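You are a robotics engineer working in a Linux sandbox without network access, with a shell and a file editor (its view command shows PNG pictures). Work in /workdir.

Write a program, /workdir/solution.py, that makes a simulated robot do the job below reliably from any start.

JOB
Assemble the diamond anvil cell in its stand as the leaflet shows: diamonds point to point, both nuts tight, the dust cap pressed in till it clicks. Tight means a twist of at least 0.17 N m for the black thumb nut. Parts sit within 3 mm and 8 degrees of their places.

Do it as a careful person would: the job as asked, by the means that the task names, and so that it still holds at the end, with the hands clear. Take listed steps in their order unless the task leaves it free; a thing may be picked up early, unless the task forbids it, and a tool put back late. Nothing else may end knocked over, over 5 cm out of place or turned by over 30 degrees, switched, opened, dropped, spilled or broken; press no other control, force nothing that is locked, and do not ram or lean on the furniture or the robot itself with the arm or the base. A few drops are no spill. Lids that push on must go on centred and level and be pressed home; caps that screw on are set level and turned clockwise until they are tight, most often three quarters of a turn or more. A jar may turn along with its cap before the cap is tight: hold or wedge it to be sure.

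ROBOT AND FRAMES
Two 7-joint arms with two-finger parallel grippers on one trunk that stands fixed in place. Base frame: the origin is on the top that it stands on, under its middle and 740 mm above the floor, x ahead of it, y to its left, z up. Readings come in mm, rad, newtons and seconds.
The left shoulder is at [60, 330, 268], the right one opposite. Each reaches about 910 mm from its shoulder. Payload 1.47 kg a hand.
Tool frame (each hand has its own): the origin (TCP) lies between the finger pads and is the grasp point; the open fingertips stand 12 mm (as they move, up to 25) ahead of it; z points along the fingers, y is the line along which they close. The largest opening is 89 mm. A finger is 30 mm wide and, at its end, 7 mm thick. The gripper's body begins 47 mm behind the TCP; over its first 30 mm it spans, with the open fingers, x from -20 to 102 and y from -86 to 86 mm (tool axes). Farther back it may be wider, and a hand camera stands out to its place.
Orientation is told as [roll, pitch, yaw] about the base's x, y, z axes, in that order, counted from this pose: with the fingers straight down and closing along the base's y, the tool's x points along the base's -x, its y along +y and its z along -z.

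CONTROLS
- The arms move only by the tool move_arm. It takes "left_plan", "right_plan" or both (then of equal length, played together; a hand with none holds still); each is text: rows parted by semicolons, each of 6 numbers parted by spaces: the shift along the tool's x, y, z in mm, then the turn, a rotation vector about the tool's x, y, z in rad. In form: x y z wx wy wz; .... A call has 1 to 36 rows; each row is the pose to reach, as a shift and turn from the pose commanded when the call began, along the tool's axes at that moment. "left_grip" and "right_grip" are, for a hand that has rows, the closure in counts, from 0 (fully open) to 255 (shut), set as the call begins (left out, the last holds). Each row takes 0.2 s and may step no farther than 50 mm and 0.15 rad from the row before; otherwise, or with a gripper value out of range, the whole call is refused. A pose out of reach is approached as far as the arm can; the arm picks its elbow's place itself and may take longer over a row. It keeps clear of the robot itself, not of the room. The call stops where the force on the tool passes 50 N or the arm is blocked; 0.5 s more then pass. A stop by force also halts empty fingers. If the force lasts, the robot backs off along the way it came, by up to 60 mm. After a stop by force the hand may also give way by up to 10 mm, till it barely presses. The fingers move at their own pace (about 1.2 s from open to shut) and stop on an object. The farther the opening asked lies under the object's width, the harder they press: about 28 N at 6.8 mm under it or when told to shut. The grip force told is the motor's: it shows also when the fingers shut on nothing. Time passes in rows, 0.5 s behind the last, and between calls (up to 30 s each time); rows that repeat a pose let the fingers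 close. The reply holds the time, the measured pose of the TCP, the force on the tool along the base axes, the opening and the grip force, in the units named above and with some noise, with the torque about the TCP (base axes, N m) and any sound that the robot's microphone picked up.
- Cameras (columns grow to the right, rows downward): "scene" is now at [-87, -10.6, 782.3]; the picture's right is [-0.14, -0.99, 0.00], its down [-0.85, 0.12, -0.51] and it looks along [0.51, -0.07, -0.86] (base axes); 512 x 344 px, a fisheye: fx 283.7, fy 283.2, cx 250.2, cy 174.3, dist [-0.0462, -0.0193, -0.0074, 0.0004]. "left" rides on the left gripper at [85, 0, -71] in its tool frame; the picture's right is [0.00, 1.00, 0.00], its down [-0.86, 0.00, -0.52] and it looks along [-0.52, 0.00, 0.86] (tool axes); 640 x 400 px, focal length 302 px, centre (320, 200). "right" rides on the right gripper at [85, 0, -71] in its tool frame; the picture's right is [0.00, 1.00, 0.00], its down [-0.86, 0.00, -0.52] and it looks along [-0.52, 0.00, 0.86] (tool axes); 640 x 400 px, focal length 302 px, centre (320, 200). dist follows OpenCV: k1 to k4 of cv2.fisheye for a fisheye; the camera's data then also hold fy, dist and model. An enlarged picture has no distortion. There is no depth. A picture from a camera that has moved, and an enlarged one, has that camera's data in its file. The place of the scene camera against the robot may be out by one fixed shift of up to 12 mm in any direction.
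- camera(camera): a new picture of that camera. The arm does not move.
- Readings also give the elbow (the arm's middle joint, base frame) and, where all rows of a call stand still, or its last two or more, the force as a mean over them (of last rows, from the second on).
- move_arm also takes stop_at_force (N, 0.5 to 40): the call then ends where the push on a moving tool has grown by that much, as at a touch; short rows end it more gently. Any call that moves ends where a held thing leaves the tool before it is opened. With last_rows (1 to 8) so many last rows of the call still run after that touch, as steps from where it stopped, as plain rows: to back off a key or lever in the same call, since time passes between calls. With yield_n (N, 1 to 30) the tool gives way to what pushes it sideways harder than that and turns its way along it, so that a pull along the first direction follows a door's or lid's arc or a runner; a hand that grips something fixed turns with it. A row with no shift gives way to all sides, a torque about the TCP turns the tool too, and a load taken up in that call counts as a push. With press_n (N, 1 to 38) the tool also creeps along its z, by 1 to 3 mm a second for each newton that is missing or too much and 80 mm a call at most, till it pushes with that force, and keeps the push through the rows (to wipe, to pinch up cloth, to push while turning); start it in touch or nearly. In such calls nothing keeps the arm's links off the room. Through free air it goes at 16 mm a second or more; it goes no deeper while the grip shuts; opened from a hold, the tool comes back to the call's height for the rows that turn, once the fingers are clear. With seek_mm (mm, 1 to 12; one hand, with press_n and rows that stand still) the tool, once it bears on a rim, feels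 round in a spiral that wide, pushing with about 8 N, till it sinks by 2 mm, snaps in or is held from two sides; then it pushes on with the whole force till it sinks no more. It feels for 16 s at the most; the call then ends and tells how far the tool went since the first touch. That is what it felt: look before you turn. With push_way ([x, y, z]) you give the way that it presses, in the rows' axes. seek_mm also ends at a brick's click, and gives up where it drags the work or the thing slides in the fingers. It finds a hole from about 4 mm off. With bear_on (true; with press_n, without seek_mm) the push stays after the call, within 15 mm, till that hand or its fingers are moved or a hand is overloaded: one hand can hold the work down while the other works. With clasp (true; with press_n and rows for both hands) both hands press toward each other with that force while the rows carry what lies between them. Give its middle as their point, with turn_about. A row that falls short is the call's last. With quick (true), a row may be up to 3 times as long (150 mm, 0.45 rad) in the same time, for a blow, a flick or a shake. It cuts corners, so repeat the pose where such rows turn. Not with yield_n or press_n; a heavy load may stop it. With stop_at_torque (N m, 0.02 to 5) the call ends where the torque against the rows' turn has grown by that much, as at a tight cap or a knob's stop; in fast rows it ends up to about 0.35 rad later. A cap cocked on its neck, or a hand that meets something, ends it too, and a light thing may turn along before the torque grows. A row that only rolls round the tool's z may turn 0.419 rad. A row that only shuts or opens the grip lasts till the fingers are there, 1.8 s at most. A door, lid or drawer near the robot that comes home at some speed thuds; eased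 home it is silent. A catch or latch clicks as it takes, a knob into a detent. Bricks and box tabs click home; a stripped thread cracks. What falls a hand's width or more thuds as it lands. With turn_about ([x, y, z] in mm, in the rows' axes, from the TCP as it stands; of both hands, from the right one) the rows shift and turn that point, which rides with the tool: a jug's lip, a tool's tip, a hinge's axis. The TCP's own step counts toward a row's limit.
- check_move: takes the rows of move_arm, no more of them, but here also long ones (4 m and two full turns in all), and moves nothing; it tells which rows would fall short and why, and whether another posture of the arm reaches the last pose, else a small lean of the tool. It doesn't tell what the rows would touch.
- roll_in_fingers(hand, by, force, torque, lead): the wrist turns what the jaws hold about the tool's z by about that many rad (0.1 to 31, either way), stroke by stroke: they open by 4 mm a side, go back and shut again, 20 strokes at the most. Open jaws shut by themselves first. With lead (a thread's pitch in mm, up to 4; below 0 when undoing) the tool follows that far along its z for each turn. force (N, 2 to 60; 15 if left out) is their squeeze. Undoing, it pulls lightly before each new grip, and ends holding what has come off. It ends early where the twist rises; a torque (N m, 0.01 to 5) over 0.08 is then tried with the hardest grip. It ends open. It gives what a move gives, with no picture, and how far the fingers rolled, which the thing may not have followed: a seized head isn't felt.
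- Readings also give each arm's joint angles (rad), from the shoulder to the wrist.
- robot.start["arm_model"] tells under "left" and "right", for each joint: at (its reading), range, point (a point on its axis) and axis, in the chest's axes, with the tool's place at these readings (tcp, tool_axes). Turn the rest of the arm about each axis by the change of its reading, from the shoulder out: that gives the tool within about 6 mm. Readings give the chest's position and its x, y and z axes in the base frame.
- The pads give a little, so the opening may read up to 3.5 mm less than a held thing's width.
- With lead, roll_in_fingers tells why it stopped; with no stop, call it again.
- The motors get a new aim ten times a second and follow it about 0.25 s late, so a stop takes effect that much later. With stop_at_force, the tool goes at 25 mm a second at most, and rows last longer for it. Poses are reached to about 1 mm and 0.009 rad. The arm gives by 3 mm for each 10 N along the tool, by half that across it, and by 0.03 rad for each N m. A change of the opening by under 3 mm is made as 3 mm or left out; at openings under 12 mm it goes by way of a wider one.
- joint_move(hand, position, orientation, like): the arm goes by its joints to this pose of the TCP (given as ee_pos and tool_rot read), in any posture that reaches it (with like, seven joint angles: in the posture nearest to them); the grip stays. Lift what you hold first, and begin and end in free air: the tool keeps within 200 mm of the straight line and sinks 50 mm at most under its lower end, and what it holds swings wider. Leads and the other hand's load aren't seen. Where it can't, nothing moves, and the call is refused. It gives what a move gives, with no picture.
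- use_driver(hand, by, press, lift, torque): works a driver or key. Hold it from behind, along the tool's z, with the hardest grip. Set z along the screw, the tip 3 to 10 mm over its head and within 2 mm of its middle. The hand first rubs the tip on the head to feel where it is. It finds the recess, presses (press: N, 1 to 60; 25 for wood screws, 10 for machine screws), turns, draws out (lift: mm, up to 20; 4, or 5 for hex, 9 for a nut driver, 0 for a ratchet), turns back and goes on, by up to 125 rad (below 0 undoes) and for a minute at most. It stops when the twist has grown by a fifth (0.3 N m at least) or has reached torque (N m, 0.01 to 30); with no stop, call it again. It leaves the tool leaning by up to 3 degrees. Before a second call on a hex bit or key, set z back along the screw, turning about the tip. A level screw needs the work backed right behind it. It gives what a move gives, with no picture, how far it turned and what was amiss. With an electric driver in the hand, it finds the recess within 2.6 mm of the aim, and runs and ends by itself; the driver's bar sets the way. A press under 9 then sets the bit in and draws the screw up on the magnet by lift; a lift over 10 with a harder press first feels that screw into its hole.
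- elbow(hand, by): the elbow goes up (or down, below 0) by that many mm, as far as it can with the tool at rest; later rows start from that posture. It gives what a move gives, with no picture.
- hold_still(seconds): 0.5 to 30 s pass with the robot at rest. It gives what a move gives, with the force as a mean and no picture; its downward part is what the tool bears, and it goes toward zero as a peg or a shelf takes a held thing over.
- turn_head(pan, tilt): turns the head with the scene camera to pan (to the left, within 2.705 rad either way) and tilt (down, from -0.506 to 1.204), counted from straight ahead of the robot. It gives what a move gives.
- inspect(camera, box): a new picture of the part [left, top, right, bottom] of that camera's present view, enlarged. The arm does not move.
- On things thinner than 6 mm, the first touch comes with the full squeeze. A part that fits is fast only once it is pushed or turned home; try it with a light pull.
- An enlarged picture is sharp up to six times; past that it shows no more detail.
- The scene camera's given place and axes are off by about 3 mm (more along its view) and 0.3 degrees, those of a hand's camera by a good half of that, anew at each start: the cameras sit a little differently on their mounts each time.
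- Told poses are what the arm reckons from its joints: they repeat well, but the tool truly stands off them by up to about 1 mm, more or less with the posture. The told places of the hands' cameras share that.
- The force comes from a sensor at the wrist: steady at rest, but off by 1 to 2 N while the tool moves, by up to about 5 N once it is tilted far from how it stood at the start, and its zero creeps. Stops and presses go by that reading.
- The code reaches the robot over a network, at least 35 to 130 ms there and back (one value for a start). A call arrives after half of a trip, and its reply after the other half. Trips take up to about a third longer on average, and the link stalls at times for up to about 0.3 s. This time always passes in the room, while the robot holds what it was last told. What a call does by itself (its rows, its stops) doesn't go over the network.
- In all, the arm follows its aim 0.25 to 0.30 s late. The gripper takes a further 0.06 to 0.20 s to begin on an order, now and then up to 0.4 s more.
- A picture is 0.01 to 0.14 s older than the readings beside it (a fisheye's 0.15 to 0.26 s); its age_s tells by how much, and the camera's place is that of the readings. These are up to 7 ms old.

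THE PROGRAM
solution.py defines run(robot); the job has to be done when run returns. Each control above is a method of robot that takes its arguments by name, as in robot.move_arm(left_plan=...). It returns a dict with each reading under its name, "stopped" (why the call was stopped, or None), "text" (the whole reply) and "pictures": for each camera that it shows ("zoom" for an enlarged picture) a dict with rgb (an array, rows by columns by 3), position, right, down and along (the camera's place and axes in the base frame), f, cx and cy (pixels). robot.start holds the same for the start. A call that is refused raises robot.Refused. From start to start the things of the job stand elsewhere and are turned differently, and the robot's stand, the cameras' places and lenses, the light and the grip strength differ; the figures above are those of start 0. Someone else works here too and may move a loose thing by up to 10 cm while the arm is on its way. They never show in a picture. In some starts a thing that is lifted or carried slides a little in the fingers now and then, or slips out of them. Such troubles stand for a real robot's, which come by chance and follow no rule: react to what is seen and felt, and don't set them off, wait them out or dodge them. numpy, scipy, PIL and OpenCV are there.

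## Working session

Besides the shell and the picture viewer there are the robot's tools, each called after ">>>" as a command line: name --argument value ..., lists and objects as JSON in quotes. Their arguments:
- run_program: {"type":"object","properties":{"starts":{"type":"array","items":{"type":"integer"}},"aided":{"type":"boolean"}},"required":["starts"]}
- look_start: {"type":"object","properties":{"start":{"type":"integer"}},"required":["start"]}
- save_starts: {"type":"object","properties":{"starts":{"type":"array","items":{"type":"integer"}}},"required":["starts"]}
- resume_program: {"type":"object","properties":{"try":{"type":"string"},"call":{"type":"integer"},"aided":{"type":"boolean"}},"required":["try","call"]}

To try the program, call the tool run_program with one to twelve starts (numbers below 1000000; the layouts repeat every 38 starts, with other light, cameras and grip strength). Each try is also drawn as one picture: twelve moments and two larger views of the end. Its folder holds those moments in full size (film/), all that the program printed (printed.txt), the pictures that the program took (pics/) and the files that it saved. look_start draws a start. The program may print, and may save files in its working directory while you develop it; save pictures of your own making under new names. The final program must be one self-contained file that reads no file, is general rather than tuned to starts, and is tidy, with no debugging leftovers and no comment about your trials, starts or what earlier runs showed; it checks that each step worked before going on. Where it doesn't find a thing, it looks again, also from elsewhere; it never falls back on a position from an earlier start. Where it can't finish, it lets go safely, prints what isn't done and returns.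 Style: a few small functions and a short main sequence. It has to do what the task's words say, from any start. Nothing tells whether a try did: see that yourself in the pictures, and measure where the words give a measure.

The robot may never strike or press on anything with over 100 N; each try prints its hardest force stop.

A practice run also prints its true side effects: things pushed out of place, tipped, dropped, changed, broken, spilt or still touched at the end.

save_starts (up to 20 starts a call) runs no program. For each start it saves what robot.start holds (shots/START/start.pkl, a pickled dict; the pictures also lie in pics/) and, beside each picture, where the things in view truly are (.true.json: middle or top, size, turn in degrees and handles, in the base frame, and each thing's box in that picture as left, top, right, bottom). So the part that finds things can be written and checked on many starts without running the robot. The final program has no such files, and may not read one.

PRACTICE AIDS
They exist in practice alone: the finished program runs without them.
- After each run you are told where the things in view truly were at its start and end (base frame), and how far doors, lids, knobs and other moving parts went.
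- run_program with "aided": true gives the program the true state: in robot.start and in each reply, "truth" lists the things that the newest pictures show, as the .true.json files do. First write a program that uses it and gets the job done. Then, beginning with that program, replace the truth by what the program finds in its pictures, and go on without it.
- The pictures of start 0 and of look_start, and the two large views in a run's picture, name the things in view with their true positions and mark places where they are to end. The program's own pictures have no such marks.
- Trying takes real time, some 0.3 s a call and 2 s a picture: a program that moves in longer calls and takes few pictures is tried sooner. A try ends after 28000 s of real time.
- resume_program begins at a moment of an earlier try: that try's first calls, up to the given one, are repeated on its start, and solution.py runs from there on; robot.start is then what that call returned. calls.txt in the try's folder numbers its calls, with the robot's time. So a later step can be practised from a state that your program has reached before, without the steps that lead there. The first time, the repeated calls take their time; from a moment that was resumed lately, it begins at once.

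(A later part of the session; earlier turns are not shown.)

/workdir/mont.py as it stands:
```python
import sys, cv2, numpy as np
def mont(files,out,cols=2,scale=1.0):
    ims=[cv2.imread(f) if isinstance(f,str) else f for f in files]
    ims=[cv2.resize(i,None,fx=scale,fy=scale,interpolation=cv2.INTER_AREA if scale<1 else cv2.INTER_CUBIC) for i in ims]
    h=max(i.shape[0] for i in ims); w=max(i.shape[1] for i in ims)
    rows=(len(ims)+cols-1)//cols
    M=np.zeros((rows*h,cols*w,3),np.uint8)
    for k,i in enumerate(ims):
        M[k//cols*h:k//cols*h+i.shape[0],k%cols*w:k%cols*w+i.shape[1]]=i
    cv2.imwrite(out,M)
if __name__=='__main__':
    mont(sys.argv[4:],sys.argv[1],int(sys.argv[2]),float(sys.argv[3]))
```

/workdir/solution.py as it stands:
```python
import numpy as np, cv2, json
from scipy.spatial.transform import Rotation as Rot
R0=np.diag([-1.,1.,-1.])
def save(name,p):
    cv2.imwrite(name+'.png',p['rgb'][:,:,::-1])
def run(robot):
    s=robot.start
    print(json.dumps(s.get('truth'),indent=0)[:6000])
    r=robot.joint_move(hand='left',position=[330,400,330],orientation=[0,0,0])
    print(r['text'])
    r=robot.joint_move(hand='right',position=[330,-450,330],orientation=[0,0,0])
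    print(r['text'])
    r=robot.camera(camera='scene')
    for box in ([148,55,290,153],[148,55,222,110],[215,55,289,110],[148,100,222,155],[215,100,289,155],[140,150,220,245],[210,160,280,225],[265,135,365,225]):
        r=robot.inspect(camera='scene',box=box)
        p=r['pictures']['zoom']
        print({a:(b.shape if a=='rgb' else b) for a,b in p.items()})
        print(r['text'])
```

View /workdir/v/a.png

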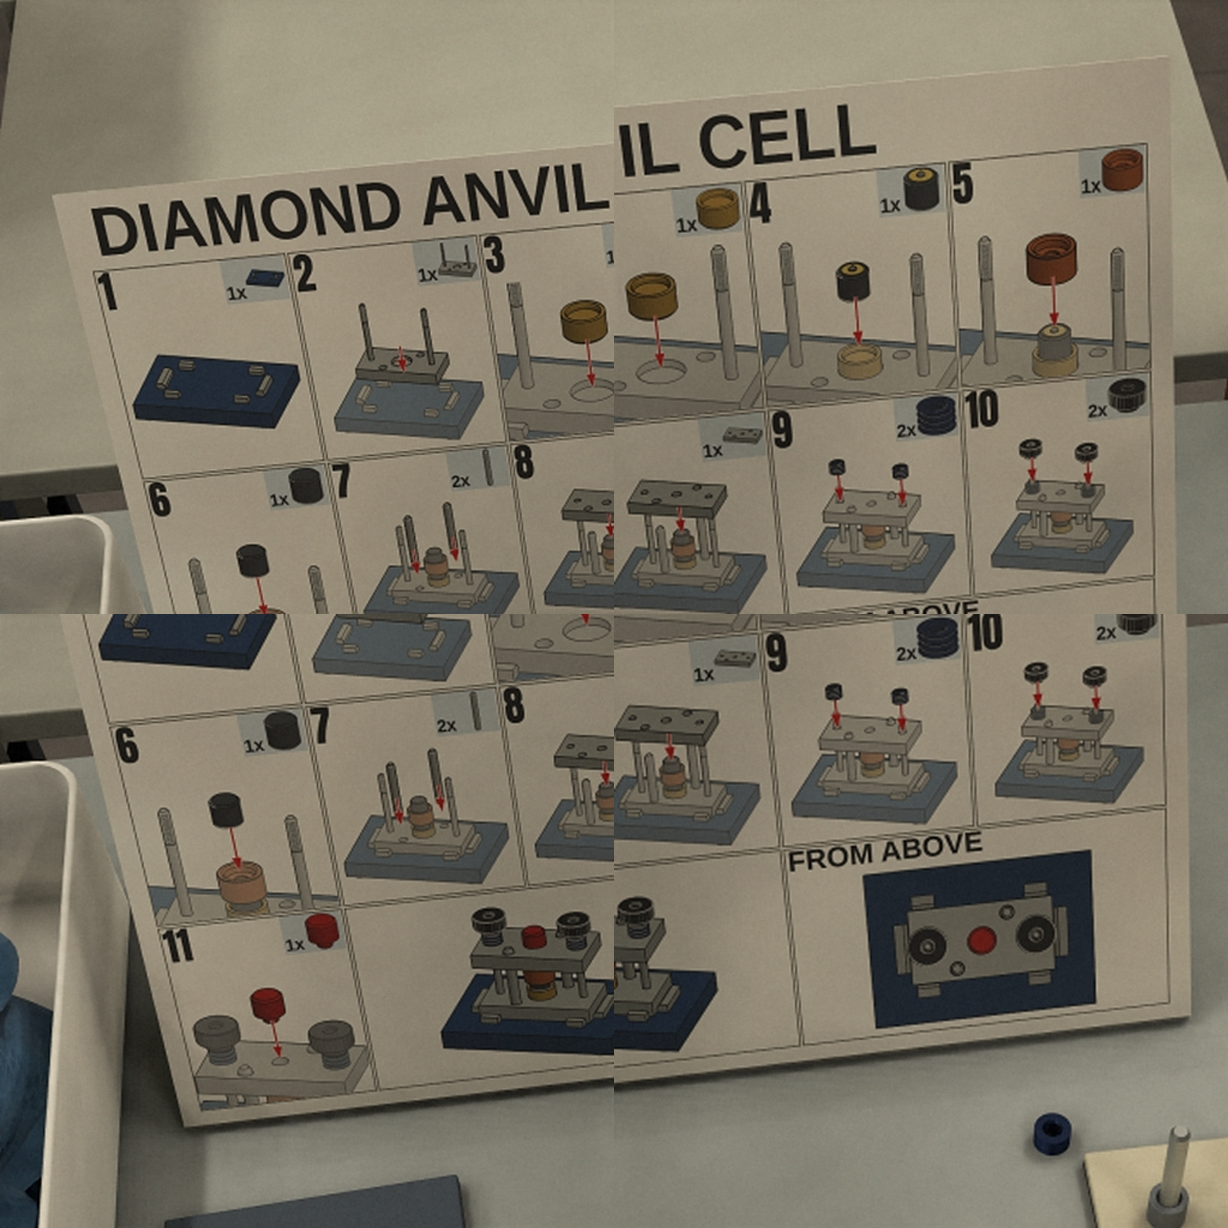

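View /workdir/v/b.png

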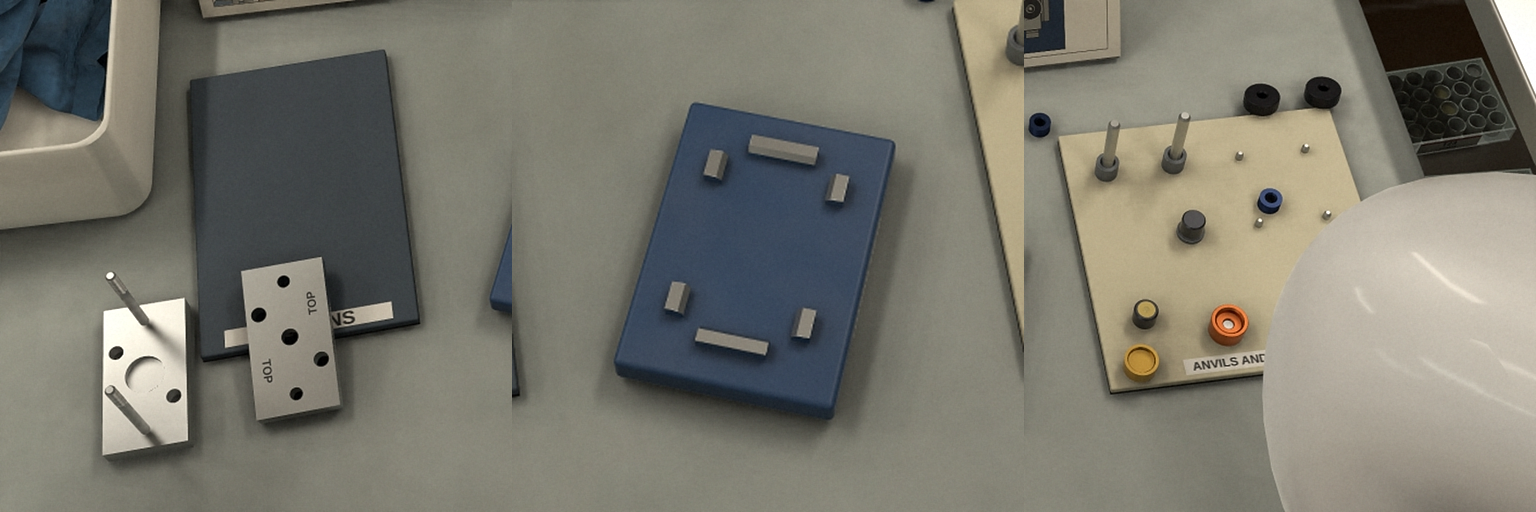

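```bash
cd /workdir; cat > tr.py <<'EOF'
import json,glob,pickle
def things(s):
    T=[]
    for f in sorted(glob.glob(f'shots/{s}/pics/*.true.json')):
        for t in json.load(open(f))['things']:
            k=(t['name'],tuple(t['centre']))
            if k not in [(a['name'],tuple(a['centre'])) for a in T]: T.append(t)
    return T
if __name__=='__main__':
  for s in range(20):
    st=pickle.load(open(f'shots/{s}/start.pkl','rb'))
    print('==',s,st['left_ee_pos'],st['right_ee_pos'],st['chest position'],st['head pan, tilt'] if 'head pan, tilt' in st else '', st['pictures']['scene']['position'])
    out=[]
    for t in sorted(things(s),key=lambda t:t['name']):
        if 'size' in t and t['name'] not in ('sponge',): out.append(f"{t['name'].split()[-2][:4]}.{t['name'].split()[-1][:4]} {[int(x) for x in t['centre']]} y{t['yaw']:.0f} t{t['tilt']}" if ' ' in t['name'] else t['name'])
    print('; '.join(out))
EOF
python3 tr.py; python3 - <<'EOF'
import sys; sys.path.insert(0,'/workdir')
import os; os.chdir('/workdir')
from tr import *
d={}
for s in range(20):
    for t in things(s):
        if 'size' in t: d.setdefault(t['name'],set()).add(tuple(t['size']))
for k,v in d.items(): print(k,v)
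EOF
python3 mont.py v/a.png 4 0.9 $(for i in 0 1 2 3 4 5 6 7 8 9 10 11 12 13 14 15 16 17 18 19; do echo shots/$i/pics/000_scene.png; done)
```

```text
== 0 [390.0, 42.5, 285.5] [462.7, -443.6, 265.0] [0.1, -0.1, 267.8] [-0.143, 1.033] [-87.  -10.6 782.3]
cell.leaf [599, -12, 133] y-90 t0; thum.nut [444, -359, 9] y-132 t11; thum.nut [444, -313, 9] y9 t12; load.stan [307, -47, 13] y-21 t0; spri.stac [450, -151, 5] y-3 t0; spri.stac [358, -296, 13] y104 t0; gask.ring [268, -243, 15] y-58 t0; diam.anvi [283, -191, 16] y90 t0; diam.anvi [344, -237, 18] y89 t180; dril.plat [254, 141, 14] y-177 t10; guid.pin [401, -189, 38] y89 t0; guid.pin [400, -237, 38] y89 t0; stud.plat [245, 227, 38] y2 t0
== 1 [385.5, 67.8, 342.0] [368.4, -280.4, 303.6] [0.1, 0.1, 267.9] [-0.089, 1.075] [-89.7  -6.3 779.3]
anvi.boar [318, -238, 11] y-90 t0; cell.leaf [568, -3, 133] y-92 t0; thum.nut [382, -262, 16] y90 t0; thum.nut [406, -107, 8] y-166 t180; load.stan [344, 4, 13] y-6 t0; spri.stac [321, -350, 5] y51 t0; spri.stac [428, -231, 7] y-94 t90; gask.ring [207, -127, 7] y134 t0; diam.anvi [326, -166, 16] y90 t0; diam.anvi [326, -214, 18] y90 t180; dril.plat [208, 127, 12] y-99 t11; guid.pin [382, -166, 38] y90 t0; guid.pin [382, -214, 38] y90 t0; plat.boar [319, 152, 4] y-90 t0; stud.plat [377, 152, 46] y90 t0
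== 2 [388.2, -54.8, 288.9] [389.4, -508.9, 342.0] [-0.1, -0.1, 268.1] [0.405, 1.201] [-104.6   23.8  771. ]
anvi.boar [246, -259, 11] y-96 t0; cell.leaf [520, -81, 133] y-89 t0; thum.nut [349, -369, 8] y-84 t0; thum.nut [281, -338, 16] y98 t0; load.stan [203, -51, 13] y19 t0; spri.stac [363, -294, 5] y154 t180; bras.rock [150, -150, 11] y9 t37; gask.ring [156, -210, 15] y3 t0; dril.plat [177, 176, 12] y41 t7; guid.pin [317, -193, 38] y84 t0; guid.pin [312, -241, 38] y84 t0; plat.boar [293, 118, 4] y-94 t0; stud.plat [275, 156, 46] y-88 t0
== 3 [378.8, 98.6, 301.1] [379.8, -264.7, 289.4] [0.1, 0.1, 267.9] [-0.559, 1.201] [-108.9  -31.9  771. ]
anvi.boar [305, -231, 11] y-89 t0; cell.leaf [587, 17, 133] y-89 t0; thum.nut [321, -316, 16] y110 t0; thum.nut [371, -121, 10] y2 t48; load.stan [352, -5, 13] y-103 t0; spri.stac [412, -288, 9] y-82 t47; spri.stac [416, -324, 5] y1 t0; gask.ring [279, -231, 15] y87 t0; diam.anvi [324, -119, 8] y49 t0; diam.anvi [312, -207, 18] y91 t180; dril.plat [188, 115, 14] y151 t9; guid.pin [367, -158, 38] y91 t0; guid.pin [368, -206, 38] y91 t0; plat.boar [285, 165, 4] y-83 t0; stud.plat [301, 171, 46] y70 t0
== 4 [462.3, -16.3, 301.9] [416.9, -462.8, 338.9] [0.1, 0.0, 268.0] [-0.466, 1.196] [-105.8  -27.2  771.3]
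anvi.boar [264, -287, 11] y-92 t0; cell.leaf [535, -41, 133] y-91 t0; thum.nut [374, -278, 9] y139 t11; thum.nut [366, -200, 16] y-121 t0; load.stan [263, -98, 13] y2 t0; spri.stac [335, -350, 13] y-25 t0; gask.ring [235, -233, 15] y-156 t0; dril.plat [188, 37, 14] y77 t9; guid.pin [331, -217, 38] y88 t0; guid.pin [329, -265, 38] y88 t0; plat.boar [281, 98, 4] y-94 t0; stud.plat [334, 72, 46] y-59 t0
== 5 [461.1, -38.6, 223.3] [399.1, -412.1, 295.5] [-0.1, -0.1, 268.0] [0.192, 0.796] [-72.3  17.  801.7]
cell.leaf [541, -136, 133] y-92 t0; thum.nut [386, -409, 9] y130 t12; thum.nut [400, -360, 12] y90 t90; load.stan [326, -126, 13] y-130 t0; spri.stac [389, -316, 9] y92 t44; spri.stac [294, -410, 13] y-106 t0; bras.rock [256, -280, 14] y-95 t0; gask.ring [300, -343, 15] y-32 t0; diam.anvi [294, -257, 16] y87 t0; dril.plat [220, 55, 14] y27 t0; guid.pin [350, -260, 38] y87 t0; guid.pin [347, -308, 38] y87 t0; plat.boar [301, 60, 4] y-94 t0; stud.plat [366, 75, 46] y-166 t0
== 6 [462.7, 19.8, 329.4] [426.5, -416.5, 298.0] [0.0, 0.1, 268.0] [0.195, 0.759] [-70.5  17.7 804.9]
anvi.boar [352, -262, 11] y-83 t0; cell.leaf [615, -30, 133] y-86 t0; thum.nut [381, -342, 16] y34 t0; thum.nut [457, -340, 16] y178 t0; load.stan [275, -48, 13] y38 t0; spri.stac [464, -264, 7] y-68 t90; spri.stac [396, -136, 5] y78 t180; bras.rock [287, -170, 14] y-31 t0; gask.ring [269, -278, 15] y-126 t0; diam.anvi [357, -237, 18] y97 t180; dril.plat [270, 152, 14] y117 t0; guid.pin [406, -182, 38] y97 t0; guid.pin [412, -230, 38] y97 t0; stud.plat [346, 142, 46] y100 t0
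== 7 [462.2, 18.7, 342.3] [466.8, -359.4, 273.5] [0.0, -0.0, 268.0] [0.216, 1.201] [-101.2   12.9  771. ]
anvi.boar [331, -251, 11] y-92 t0; cell.leaf [567, -61, 133] y-95 t0; thum.nut [368, -301, 16] y-14 t0; thum.nut [439, -330, 9] y-65 t11; load.stan [335, -44, 13] y-16 t0; spri.stac [409, -158, 13] y175 t0; bras.rock [233, -223, 14] y-2 t0; gask.ring [229, -164, 13] y45 t38; dril.plat [272, 159, 14] y-147 t0; guid.pin [398, -181, 38] y88 t0; guid.pin [396, -229, 38] y88 t0; plat.boar [326, 147, 4] y-92 t0; stud.plat [381, 83, 46] y166 t0
== 8 [390.3, 30.3, 304.5] [431.5, -477.8, 252.5] [0.0, -0.0, 268.1] [-0.387, 1.201] [-104.2  -22.8  771. ]
cell.leaf [537, -116, 133] y-88 t0; thum.nut [351, -296, 16] y82 t0; thum.nut [325, -355, 16] y84 t0; load.stan [307, -45, 13] y-176 t0; spri.stac [366, -388, 7] y-115 t90; spri.stac [319, -171, 5] y-161 t0; gask.ring [188, -213, 15] y64 t0; diam.anvi [287, -167, 8] y173 t90; dril.plat [212, 129, 14] y-150 t0; guid.pin [339, -212, 38] y84 t0; guid.pin [335, -260, 38] y84 t0; plat.boar [307, 111, 4] y-96 t0; stud.plat [366, 147, 46] y147 t0
== 9 [463.4, -8.3, 337.3] [463.6, -475.7, 299.5] [0.1, 0.1, 268.0] [-0.728, 1.201] [-115.1  -40.1  771. ]
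anvi.boar [260, -315, 11] y-96 t0; cell.leaf [539, -109, 133] y-95 t0; thum.nut [361, -285, 16] y-78 t0; load.stan [342, -96, 13] y50 t0; spri.stac [361, -429, 5] y-101 t0; gask.ring [271, -240, 15] y162 t0; dril.plat [204, 21, 13] y-4 t18; laun.bask [487, 270, 45] y174 t0; plat.boar [293, 83, 4] y-94 t0; stud.plat [199, 151, 46] y11 t0
== 10 [504.6, -2.8, 269.8] [387.0, -369.7, 311.7] [-0.0, -0.0, 268.0] [0.267, 0.915] [-80.9  21.6 791.4]
anvi.boar [299, -261, 11] y-91 t0; cell.leaf [584, -38, 133] y-94 t0; thum.nut [406, -354, 9] y-27 t12; thum.nut [393, -301, 16] y37 t0; load.stan [262, -57, 13] y115 t0; spri.stac [348, -293, 13] y54 t0; spri.stac [307, -320, 13] y50 t0; bras.rock [221, -223, 14] y89 t0; gask.ring [189, -280, 11] y-132 t27; diam.anvi [307, -237, 18] y89 t180; dril.plat [216, 209, 13] y-67 t8; guid.pin [363, -189, 38] y89 t0; guid.pin [363, -237, 38] y89 t0; stud.plat [361, 97, 46] y-170 t0
== 11 [389.5, 41.9, 282.9] [461.5, -420.2, 292.2] [0.0, -0.1, 268.0] [-0.501, 1.201] [-107.1  -29.   771. ]
anvi.boar [256, -261, 11] y-88 t0; cell.leaf [508, -22, 133] y-96 t0; thum.nut [365, -323, 12] y83 t62; thum.nut [364, -273, 11] y-160 t57; load.stan [303, -53, 13] y83 t0; spri.stac [371, -371, 5] y177 t0; bras.rock [143, -156, 6] y-127 t0; gask.ring [236, -279, 15] y36 t0; dril.plat [166, 151, 14] y147 t0; guid.pin [318, -187, 38] y92 t0; guid.pin [319, -235, 38] y92 t0; plat.boar [241, 136, 4] y-93 t0; stud.plat [313, 135, 46] y109 t0
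== 12 [382.3, 86.0, 350.5] [376.2, -269.7, 351.0] [-0.1, -0.1, 267.9] [0.311, 1.201] [-102.6   18.4  771. ]
anvi.boar [316, -222, 11] y-85 t0; cell.leaf [544, 42, 133] y-87 t0; thum.nut [331, -123, 16] y0 t0; thum.nut [433, -251, 8] y53 t0; load.stan [261, 15, 13] y179 t0; spri.stac [309, -292, 13] y151 t0; spri.stac [434, -304, 7] y-91 t90; gask.ring [206, -121, 11] y-87 t23; diam.anvi [279, -245, 16] y-179 t0; diam.anvi [321, -198, 18] y95 t180; dril.plat [191, 181, 14] y-44 t10; guid.pin [373, -145, 38] y95 t0; guid.pin [377, -193, 38] y95 t0; dust.cap [294, -334, 9] y94 t0; stud.plat [321, 176, 46] y-162 t0
== 13 [462.6, -13.8, 276.6] [387.3, -412.9, 321.8] [0.0, 0.0, 268.1] [-0.36, 0.916] [-83.3 -28.7 791.3]
anvi.boar [264, -309, 11] y-97 t0; cell.leaf [538, -146, 133] y-98 t0; thum.nut [375, -335, 8] y78 t0; thum.nut [363, -393, 9] y-61 t12; load.stan [265, -94, 13] y103 t0; spri.stac [316, -427, 5] y-153 t0; spri.stac [330, -209, 8] y151 t43; dril.plat [198, 59, 14] y138 t0; guid.pin [335, -244, 38] y83 t0; guid.pin [330, -292, 38] y83 t0; plat.boar [285, 79, 4] y-92 t0; stud.plat [329, 92, 46] y122 t0
== 14 [390.4, -37.0, 302.0] [363.4, -528.0, 325.8] [0.1, 0.1, 268.1] [-0.297, 0.719] [-70.8 -27.3 808.6]
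cell.leaf [562, -180, 133] y-97 t0; thum.nut [333, -378, 16] y84 t0; thum.nut [435, -446, 8] y3 t0; load.stan [288, -163, 13] y-10 t0; spri.stac [385, -253, 9] y-84 t41; spri.stac [360, -430, 13] y78 t0; bras.rock [166, -323, 10] y-117 t36; gask.ring [178, -231, 11] y-5 t23; diam.anvi [282, -324, 18] y84 t180; dril.plat [197, -27, 13] y47 t9; guid.pin [342, -282, 38] y84 t0; guid.pin [337, -330, 38] y84 t0; plat.boar [308, 27, 4] y-99 t0; stud.plat [363, 34, 46] y-141 t0
== 15 [462.2, -23.2, 326.6] [469.5, -471.4, 349.0] [-0.0, -0.1, 268.0] [-0.112, 1.035] [-86.9  -8.1 782.1]
anvi.boar [306, -255, 11] y-90 t0; cell.leaf [591, -81, 133] y-94 t0; thum.nut [352, -293, 16] y-24 t0; thum.nut [378, -353, 16] y35 t0; load.stan [310, -52, 13] y-6 t0; spri.stac [401, -279, 13] y-1 t0; gask.ring [232, -248, 15] y-126 t0; dril.plat [268, 191, 13] y65 t8; guid.pin [371, -184, 38] y90 t0; guid.pin [370, -232, 38] y90 t0; plat.boar [324, 117, 4] y-88 t0; stud.plat [382, 119, 46] y92 t0
== 16 [460.8, 43.4, 252.6] [436.9, -467.9, 293.2] [-0.1, -0.1, 268.1] [0.419, 1.201] [-105.    24.5  771. ]
cell.leaf [562, -42, 133] y-85 t0; thum.nut [387, -232, 16] y-9 t0; thum.nut [375, -373, 8] y-109 t0; load.stan [339, -50, 13] y-68 t0; spri.stac [341, -321, 13] y-50 t0; bras.rock [202, -261, 14] y57 t0; gask.ring [203, -178, 15] y-104 t0; dril.plat [222, 173, 14] y66 t0; guid.pin [357, -186, 38] y86 t0; guid.pin [354, -234, 38] y86 t0; plat.boar [295, 139, 4] y-101 t0; stud.plat [354, 164, 46] y-126 t0
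== 17 [459.6, -50.1, 222.1] [434.3, -397.3, 303.4] [0.0, 0.2, 268.1] [-0.414, 1.201] [-104.8  -24.2  771. ]
anvi.boar [313, -280, 11] y-94 t0; cell.leaf [575, -45, 133] y-92 t0; thum.nut [376, -309, 16] y86 t0; thum.nut [389, -393, 11] y-156 t53; load.stan [374, -76, 13] y-75 t0; spri.stac [421, -319, 7] y-95 t90; spri.stac [428, -228, 5] y122 t0; gask.ring [263, -249, 15] y40 t0; diam.anvi [337, -160, 8] y175 t163; dril.plat [226, 173, 11] y-76 t8; guid.pin [382, -213, 38] y86 t0; guid.pin [379, -261, 38] y86 t0; plat.boar [340, 109, 4] y-94 t0; stud.plat [386, 89, 46] y140 t0
== 18 [386.6, -62.4, 327.0] [336.3, -484.1, 282.8] [-0.0, 0.1, 268.2] [-0.279, 1.201] [-102.1  -16.6  771. ]
anvi.boar [289, -330, 11] y-86 t0; cell.leaf [547, -51, 133] y-88 t0; thum.nut [400, -435, 8] y-142 t0; thum.nut [330, -435, 11] y-12 t52; load.stan [335, -133, 13] y19 t0; spri.stac [315, -258, 13] y-35 t0; spri.stac [403, -340, 5] y-68 t0; gask.ring [214, -224, 11] y-17 t22; diam.anvi [278, -276, 16] y-175 t0; diam.anvi [295, -306, 18] y94 t180; dril.plat [165, -37, 11] y123 t11; guid.pin [347, -254, 38] y94 t0; guid.pin [351, -302, 38] y94 t0; stud.plat [334, 10, 46] y-27 t0
== 19 [390.5, 31.4, 301.2] [414.3, -419.5, 260.2] [0.1, 0.1, 267.9] [-0.232, 1.201] [-101.4  -13.9  771. ]
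anvi.boar [266, -242, 11] y-91 t0; cell.leaf [542, -23, 133] y-91 t0; thum.nut [297, -172, 16] y126 t0; thum.nut [280, -276, 16] y108 t3; load.stan [279, -23, 13] y-28 t0; spri.stac [373, -336, 7] y-95 t90; gask.ring [223, -261, 15] y3 t0; diam.anvi [287, -130, 8] y8 t0; dril.plat [215, 169, 14] y-17 t0; guid.pin [331, -172, 38] y89 t0; guid.pin [330, -220, 38] y89 t0; plat.boar [270, 147, 4] y-87 t0; stud.plat [339, 140, 46] y109 t0
blue loading stand {(140.0, 100.0, 25.0)}
diamond anvil {(16.0, 16.0, 16.0)}
studded platen {(90.0, 48.0, 76.0)}
drilled platen {(90.0, 48.0, 12.0)}
copper gasket ring {(24.0, 24.0, 14.0)}
guide pin {(8.0, 8.0, 60.0)}
blue spring stack {(16.0, 15.0, 9.0)}
black thumb nut {(25.0, 25.0, 15.0)}
anvil cell leaflet {(420.0, 193.0, 265.0)}
anvil board {(200.0, 200.0, 22.0)}
platen board {(130.0, 200.0, 8.0)}
brass rocker {(22.0, 22.0, 12.0)}
laundry basket {(300.0, 230.0, 90.0)}
red dust cap {(18.0, 18.0, 19.0)}
```

View /workdir/v/a.png

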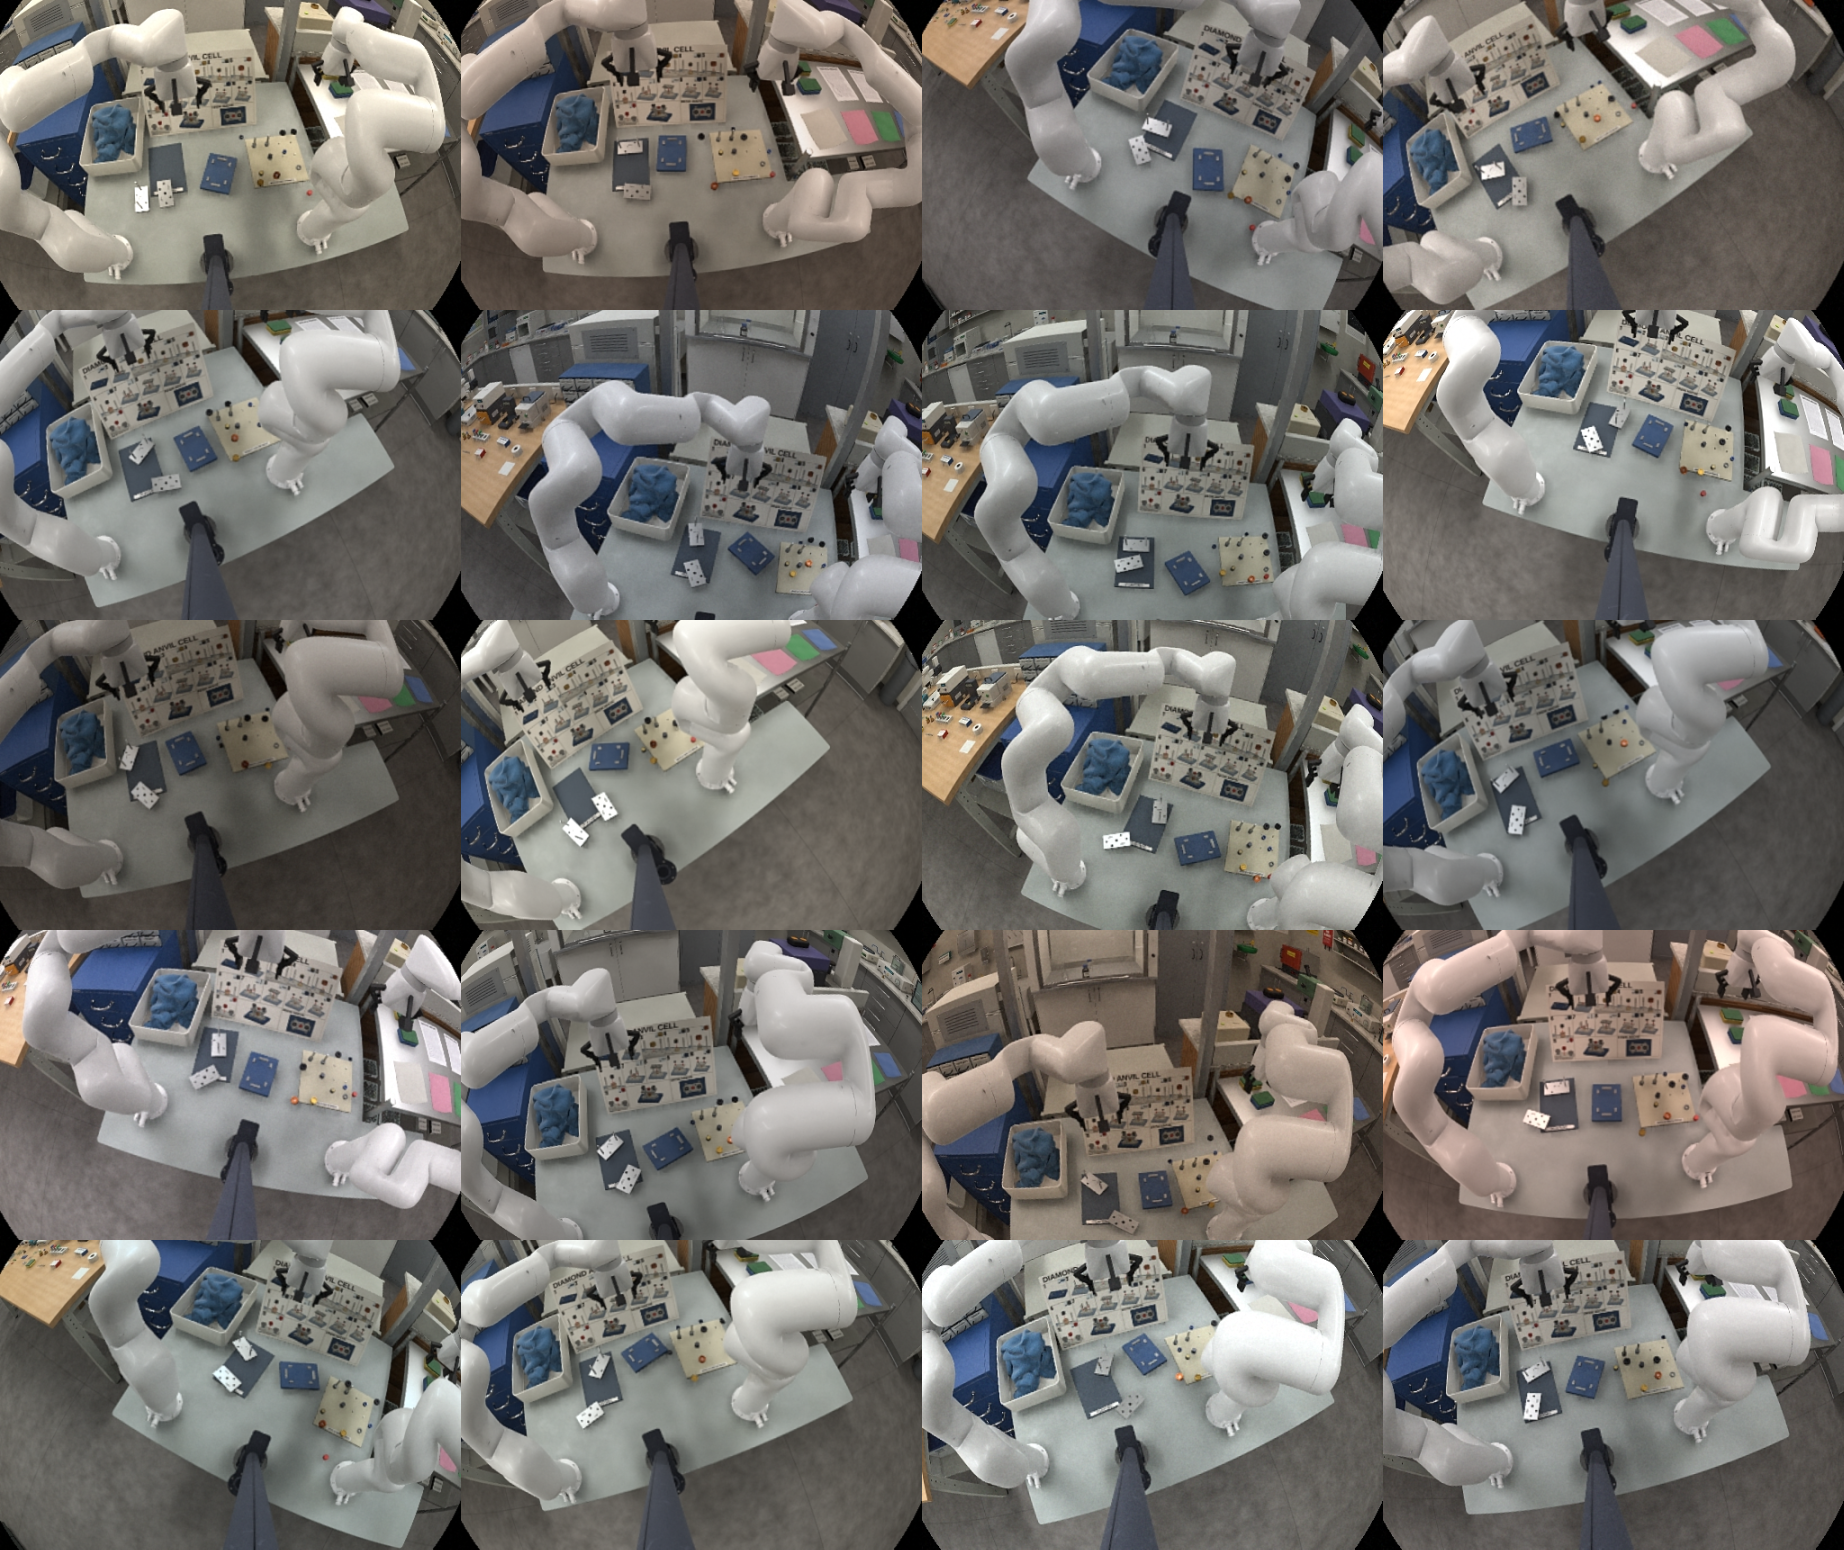

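```bash
cd /workdir
cat > lib0.py <<'EOF'
import numpy as np, cv2, json, pickle
from scipy.spatial.transform import Rotation as Rot
R0=np.diag([-1.,1.,-1.])
def rot(rpy): return Rot.from_euler('xyz',rpy).as_matrix()@R0
def rpy(R): return Rot.from_matrix(R@R0).as_euler('xyz')
def Rz(a): return Rot.from_euler('z',a).as_matrix()
def Ry(a): return Rot.from_euler('y',a).as_matrix()
CAM=np.array([85,0,-71.]); LOOK=np.array([-.5163,0,.8564])
class Arm:
    def __init__(s,robot,name):
        s.robot=robot; s.name=name; s.take(robot.start)
    def take(s,r):
        if s.name+'_ee_pos' in r:
            s.r=r; s.p=np.array(r[s.name+'_ee_pos']); s.R=rot(r[s.name+'_tool_rot'])
        return r
    def rows(s,p,R,step=40,ang=.14):
        d=s.R.T@(np.array(p)-s.p); w=Rot.from_matrix(s.R.T@R).as_rotvec()
        n=max(1,int(np.ceil(max(np.linalg.norm(d)/step,np.linalg.norm(w)/ang))))
        return [np.r_[d,w]*(k+1)/n for k in range(n)]
    def play(s,rows,grip=None,**kw):
        a={s.name+'_plan':'; '.join(' '.join('%.4f'%v for v in r) for r in rows)}
        if grip is not None: a[s.name+'_grip']=int(grip)
        return s.take(s.robot.move_arm(**a,**kw))
    def go(s,p,R=None,grip=None,step=40,**kw):
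        return s.play(s.rows(p,s.R if R is None else R,step),grip,**kw)
    def view(s,target,dist,yaw,pitch):
        R=Rz(yaw)@Ry(pitch)@R0
        return s.go(np.array(target)-R@(CAM+dist*LOOK),R)
    def zoom(s,target,half):
        c=s.p+s.R@CAM; d=s.R.T@(np.array(target)-c)
        z=d@LOOK; u=320+302*d[1]/z; v=200+302*(d@[-.8564,0,-.5163])/z; h=302*half/z
        return s.robot.inspect(camera=s.name,box=[int(max(0,u-h)),int(max(0,v-h)),int(min(640,u+h)),int(min(400,v+h))])
EOF
cat lib0.py > solution.py; cat >> solution.py <<'EOF'
def run(robot):
    L=Arm(robot,'left'); R=Arm(robot,'right')
    r=L.go([300,250,250]); print(r['text'], r['pictures'].keys())
    r=R.go([330,-300,250]); print(r['text'], r['pictures'].keys())
    for pitch in (0.54,0.0):
        for t,h in (([250,-181,14],18),([283,-191,16],14),([268,-243,15],18),([344,-237,18],16),([358,-296,13],14),([444,-313,9],20),([401,-189,38],40)):
            R.view(t,190 if pitch else 210,0.3,pitch); R.zoom(t,h)
    R.view([307,-47,13],230,0,0.54); R.zoom([307,-47,13],90)
    R.go([330,-300,250],R0)
    for pitch in (0.54,0.0):
        for t,h in (([245,227,12],55),([254,141,14],55)):
            L.view(t,240,0,pitch); L.zoom(t,h)
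EOF
```

```text
(no output)
```

>>> run_program --starts '[0]' --aided true

```text
start 0: the program ran to its end; ended at 36 s after 41 calls; force stops 0; side effects: none; picture: runs/004_start0/film.png
truly, at the start (base frame, mm): blue loading stand middle [307.0, -47.0, 13.0], turned -21.0 degrees; diamond anvil middle [283.0, -191.0, 16.0], turned 90.0 degrees; studded platen middle [245.0, 227.0, 38.0], turned 2.0 degrees; drilled platen middle [254.0, 141.0, 14.0], turned -177.0 degrees; diamond anvil middle [344.0, -237.0, 18.0], turned 89.0 degrees; copper gasket ring middle [268.0, -243.0, 15.0], turned -58.0 degrees; guide pin middle [401.0, -189.0, 38.0], turned 89.0 degrees; blue spring stack middle [450.0, -151.0, 5.0], turned -3.0 degrees; guide pin middle [400.0, -237.0, 38.0], turned 89.0 degrees; blue spring stack middle [358.0, -296.0, 13.0], turned 104.0 degrees; black thumb nut middle [444.0, -359.0, 9.0], turned -132.0 degrees; black thumb nut middle [444.0, -313.0, 9.0], turned 9.0 degrees; sponge middle [552.0, -588.0, 126.0]; lint-free cloth middle [358.0, -584.0, 111.0], its own corners [[453.0, -649.0, 111.0], [424.0, -495.0, 112.0], [269.0, -521.0, 113.0], [298.0, -675.0, 111.0]], 100% lying open; sponge middle [662.0, -589.0, 126.0]; anvil cell leaflet middle [599.0, -12.0, 133.0], turned -90.0 degrees
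truly, at the end (base frame, mm): blue loading stand middle [307.0, -47.0, 13.0], turned -21.0 degrees; brass rocker middle [250.0, -181.0, 14.0], turned 168.0 degrees; diamond anvil middle [283.0, -191.0, 16.0], turned 90.0 degrees; studded platen middle [245.0, 227.0, 38.0], turned 2.0 degrees; drilled platen middle [254.0, 141.0, 14.0], turned -177.0 degrees; diamond anvil middle [344.0, -237.0, 18.0], turned 89.0 degrees; copper gasket ring middle [268.0, -243.0, 15.0], turned -58.0 degrees; guide pin middle [401.0, -189.0, 38.0], turned 89.0 degrees; blue spring stack middle [450.0, -151.0, 5.0], turned -3.0 degrees; guide pin middle [400.0, -237.0, 38.0], turned 89.0 degrees; blue spring stack middle [358.0, -296.0, 13.0], turned 104.0 degrees; black thumb nut middle [444.0, -359.0, 9.0], turned -132.0 degrees; black thumb nut middle [444.0, -313.0, 9.0], turned 9.0 degrees; platen board middle [355.0, 136.0, 4.0], turned -87.0 degrees; anvil board middle [336.0, -261.0, 11.0], turned -91.0 degrees; lint-free cloth middle [358.0, -584.0, 111.0], its own corners [[453.0, -649.0, 111.0], [424.0, -495.0, 112.0], [269.0, -521.0, 113.0], [298.0, -675.0, 111.0]], 100% lying open
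t: 1.9
left_ee_pos: [299.5, 249.7, 249.8]
left_tool_rot: [-0.005, -0.003, 0.002]
left_force: [0.0, 0.0, 0.2]
left_ft_torque: [0.01, -0.01, 0.0]
left_gripper_width: 88.7
left_grasp_force: 0.0
left_joint angles: [0.511, -0.817, -0.148, 2.634, -0.108, 1.316, -2.702]
left_elbow: [-92.0, 424.0, 506.0]
right_ee_pos: [462.7, -443.6, 265.0]
right_tool_rot: [0.0, 0.0, 0.0]
right_force: [0.1, 0.1, 0.0]
right_ft_torque: [-0.01, 0.01, -0.01]
right_gripper_width: 88.7
right_grasp_force: 0.1
right_joint angles: [-1.162, -0.286, 0.801, 2.135, 0.218, 1.216, 2.683]
right_elbow: [75.9, -271.0, 558.9]
left joints allow a turn about the tool's z of: [1.745, -5.236]
chest position: [0.1, -0.1, 267.8]
chest axes: [[1.0, 0.0001, 0.0], [-0.0001, 1.0, 0.0], [0.0, 0.0, 1.0]]
head pan, tilt: [-0.143, 1.033] dict_keys([])
t: 3.5
left_ee_pos: [299.6, 249.7, 249.8]
left_tool_rot: [-0.002, -0.002, 0.004]
left_force: [0.1, -0.4, 0.2]
left_ft_torque: [0.05, 0.01, 0.0]
left_gripper_width: 88.7
left_grasp_force: 0.0
left_joint angles: [0.511, -0.813, -0.147, 2.632, -0.108, 1.318, -2.7]
left_elbow: [-91.2, 423.0, 507.0]
right_ee_pos: [329.8, -300.3, 249.0]
right_tool_rot: [-0.002, -0.004, 0.0]
right_force: [0.1, -0.1, 0.0]
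right_ft_torque: [0.02, 0.02, -0.01]
right_gripper_width: 88.7
right_grasp_force: 0.2
right_joint angles: [-0.77, -0.956, 0.646, 2.562, 0.518, 1.442, 2.71]
right_elbow: [-73.1, -158.0, 471.2]
right joints allow a turn about the tool's z of: [1.222, -6.283]
chest position: [0.1, -0.1, 267.8]
chest axes: [[1.0, 0.0, 0.0], [0.0, 1.0, 0.0], [0.0, 0.0, 1.0]]
head pan, tilt: [-0.143, 1.033] dict_keys([])
```

```bash
cd /workdir; P=runs/004_start0/pics; ls $P/*zoom.png | wc -l; python3 -c "
import cv2,glob
for f in sorted(glob.glob('$P/*zoom.png')): print(f[-12:],cv2.imread(f).shape, open(f[:-3]+'json').read()[-70:])"; python3 mont.py v/a.png 4 0.7 $(ls $P/*zoom.png | head -14);  python3 mont.py v/b.png 3 0.85 $(ls $P/*zoom.png | tail -5)
```

```text
19
005_zoom.png (400, 640, 3)  0.0023, -1.0], "f": 2117.5, "cx": 330.5, "cy": 196.5, "age_s": 0.103}
007_zoom.png (400, 640, 3)  0.0026, -1.0], "f": 2682.2, "cx": 324.4, "cy": 195.6, "age_s": 0.095}
009_zoom.png (400, 640, 3)  0.0035, -1.0], "f": 2117.5, "cx": 327.0, "cy": 203.5, "age_s": 0.106}
011_zoom.png (400, 640, 3)  0.0016, -1.0], "f": 2366.7, "cx": 320.0, "cy": 219.6, "age_s": 0.097}
013_zoom.png (400, 640, 3)  0.0041, -1.0], "f": 2743.2, "cx": 342.7, "cy": 200.0, "age_s": 0.102}
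016_zoom.png (400, 640, 3) , 0.002, -1.0], "f": 1885.9, "cx": 320.0, "cy": 200.0, "age_s": 0.093}
018_zoom.png (400, 640, 3) 0.008, -0.9999], "f": 950.4, "cx": 321.6, "cy": 201.6, "age_s": 0.092}
020_zoom.png (400, 640, 3) .159, -0.8558], "f": 2321.2, "cx": 320.0, "cy": 207.7, "age_s": 0.103}
022_zoom.png (400, 640, 3) 1541, -0.8584], "f": 3017.5, "cx": 330.0, "cy": 200.0, "age_s": 0.119}
025_zoom.png (400, 640, 3) .1514, -0.8568], "f": 2321.2, "cx": 327.7, "cy": 200.0, "age_s": 0.12}
027_zoom.png (400, 640, 3) 1499, -0.8575], "f": 2623.9, "cx": 320.0, "cy": 208.7, "age_s": 0.104}
029_zoom.png (400, 640, 3) .1587, -0.855], "f": 2943.9, "cx": 324.9, "cy": 204.9, "age_s": 0.109}
031_zoom.png (400, 640, 3) 1497, -0.8538], "f": 2081.0, "cx": 320.0, "cy": 206.9, "age_s": 0.092}
034_zoom.png (400, 640, 3) .1566, -0.858], "f": 1049.6, "cx": 323.5, "cy": 205.2, "age_s": 0.098}
036_zoom.png (400, 640, 3) .0029, -0.9999], "f": 507.1, "cx": 318.3, "cy": 200.0, "age_s": 0.096}
040_zoom.png (400, 640, 3) , 0.0048, -1.0], "f": 868.3, "cx": 324.3, "cy": 201.4, "age_s": 0.095}
042_zoom.png (400, 640, 3) , 0.0038, -1.0], "f": 874.6, "cx": 325.8, "cy": 202.9, "age_s": 0.098}
044_zoom.png (400, 640, 3) .0001, -0.8553], "f": 874.6, "cx": 315.7, "cy": 202.9, "age_s": 0.094}
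047_zoom.png (400, 640, 3) .0023, -0.8572], "f": 874.6, "cx": 324.3, "cy": 197.1, "age_s": 0.111}
```

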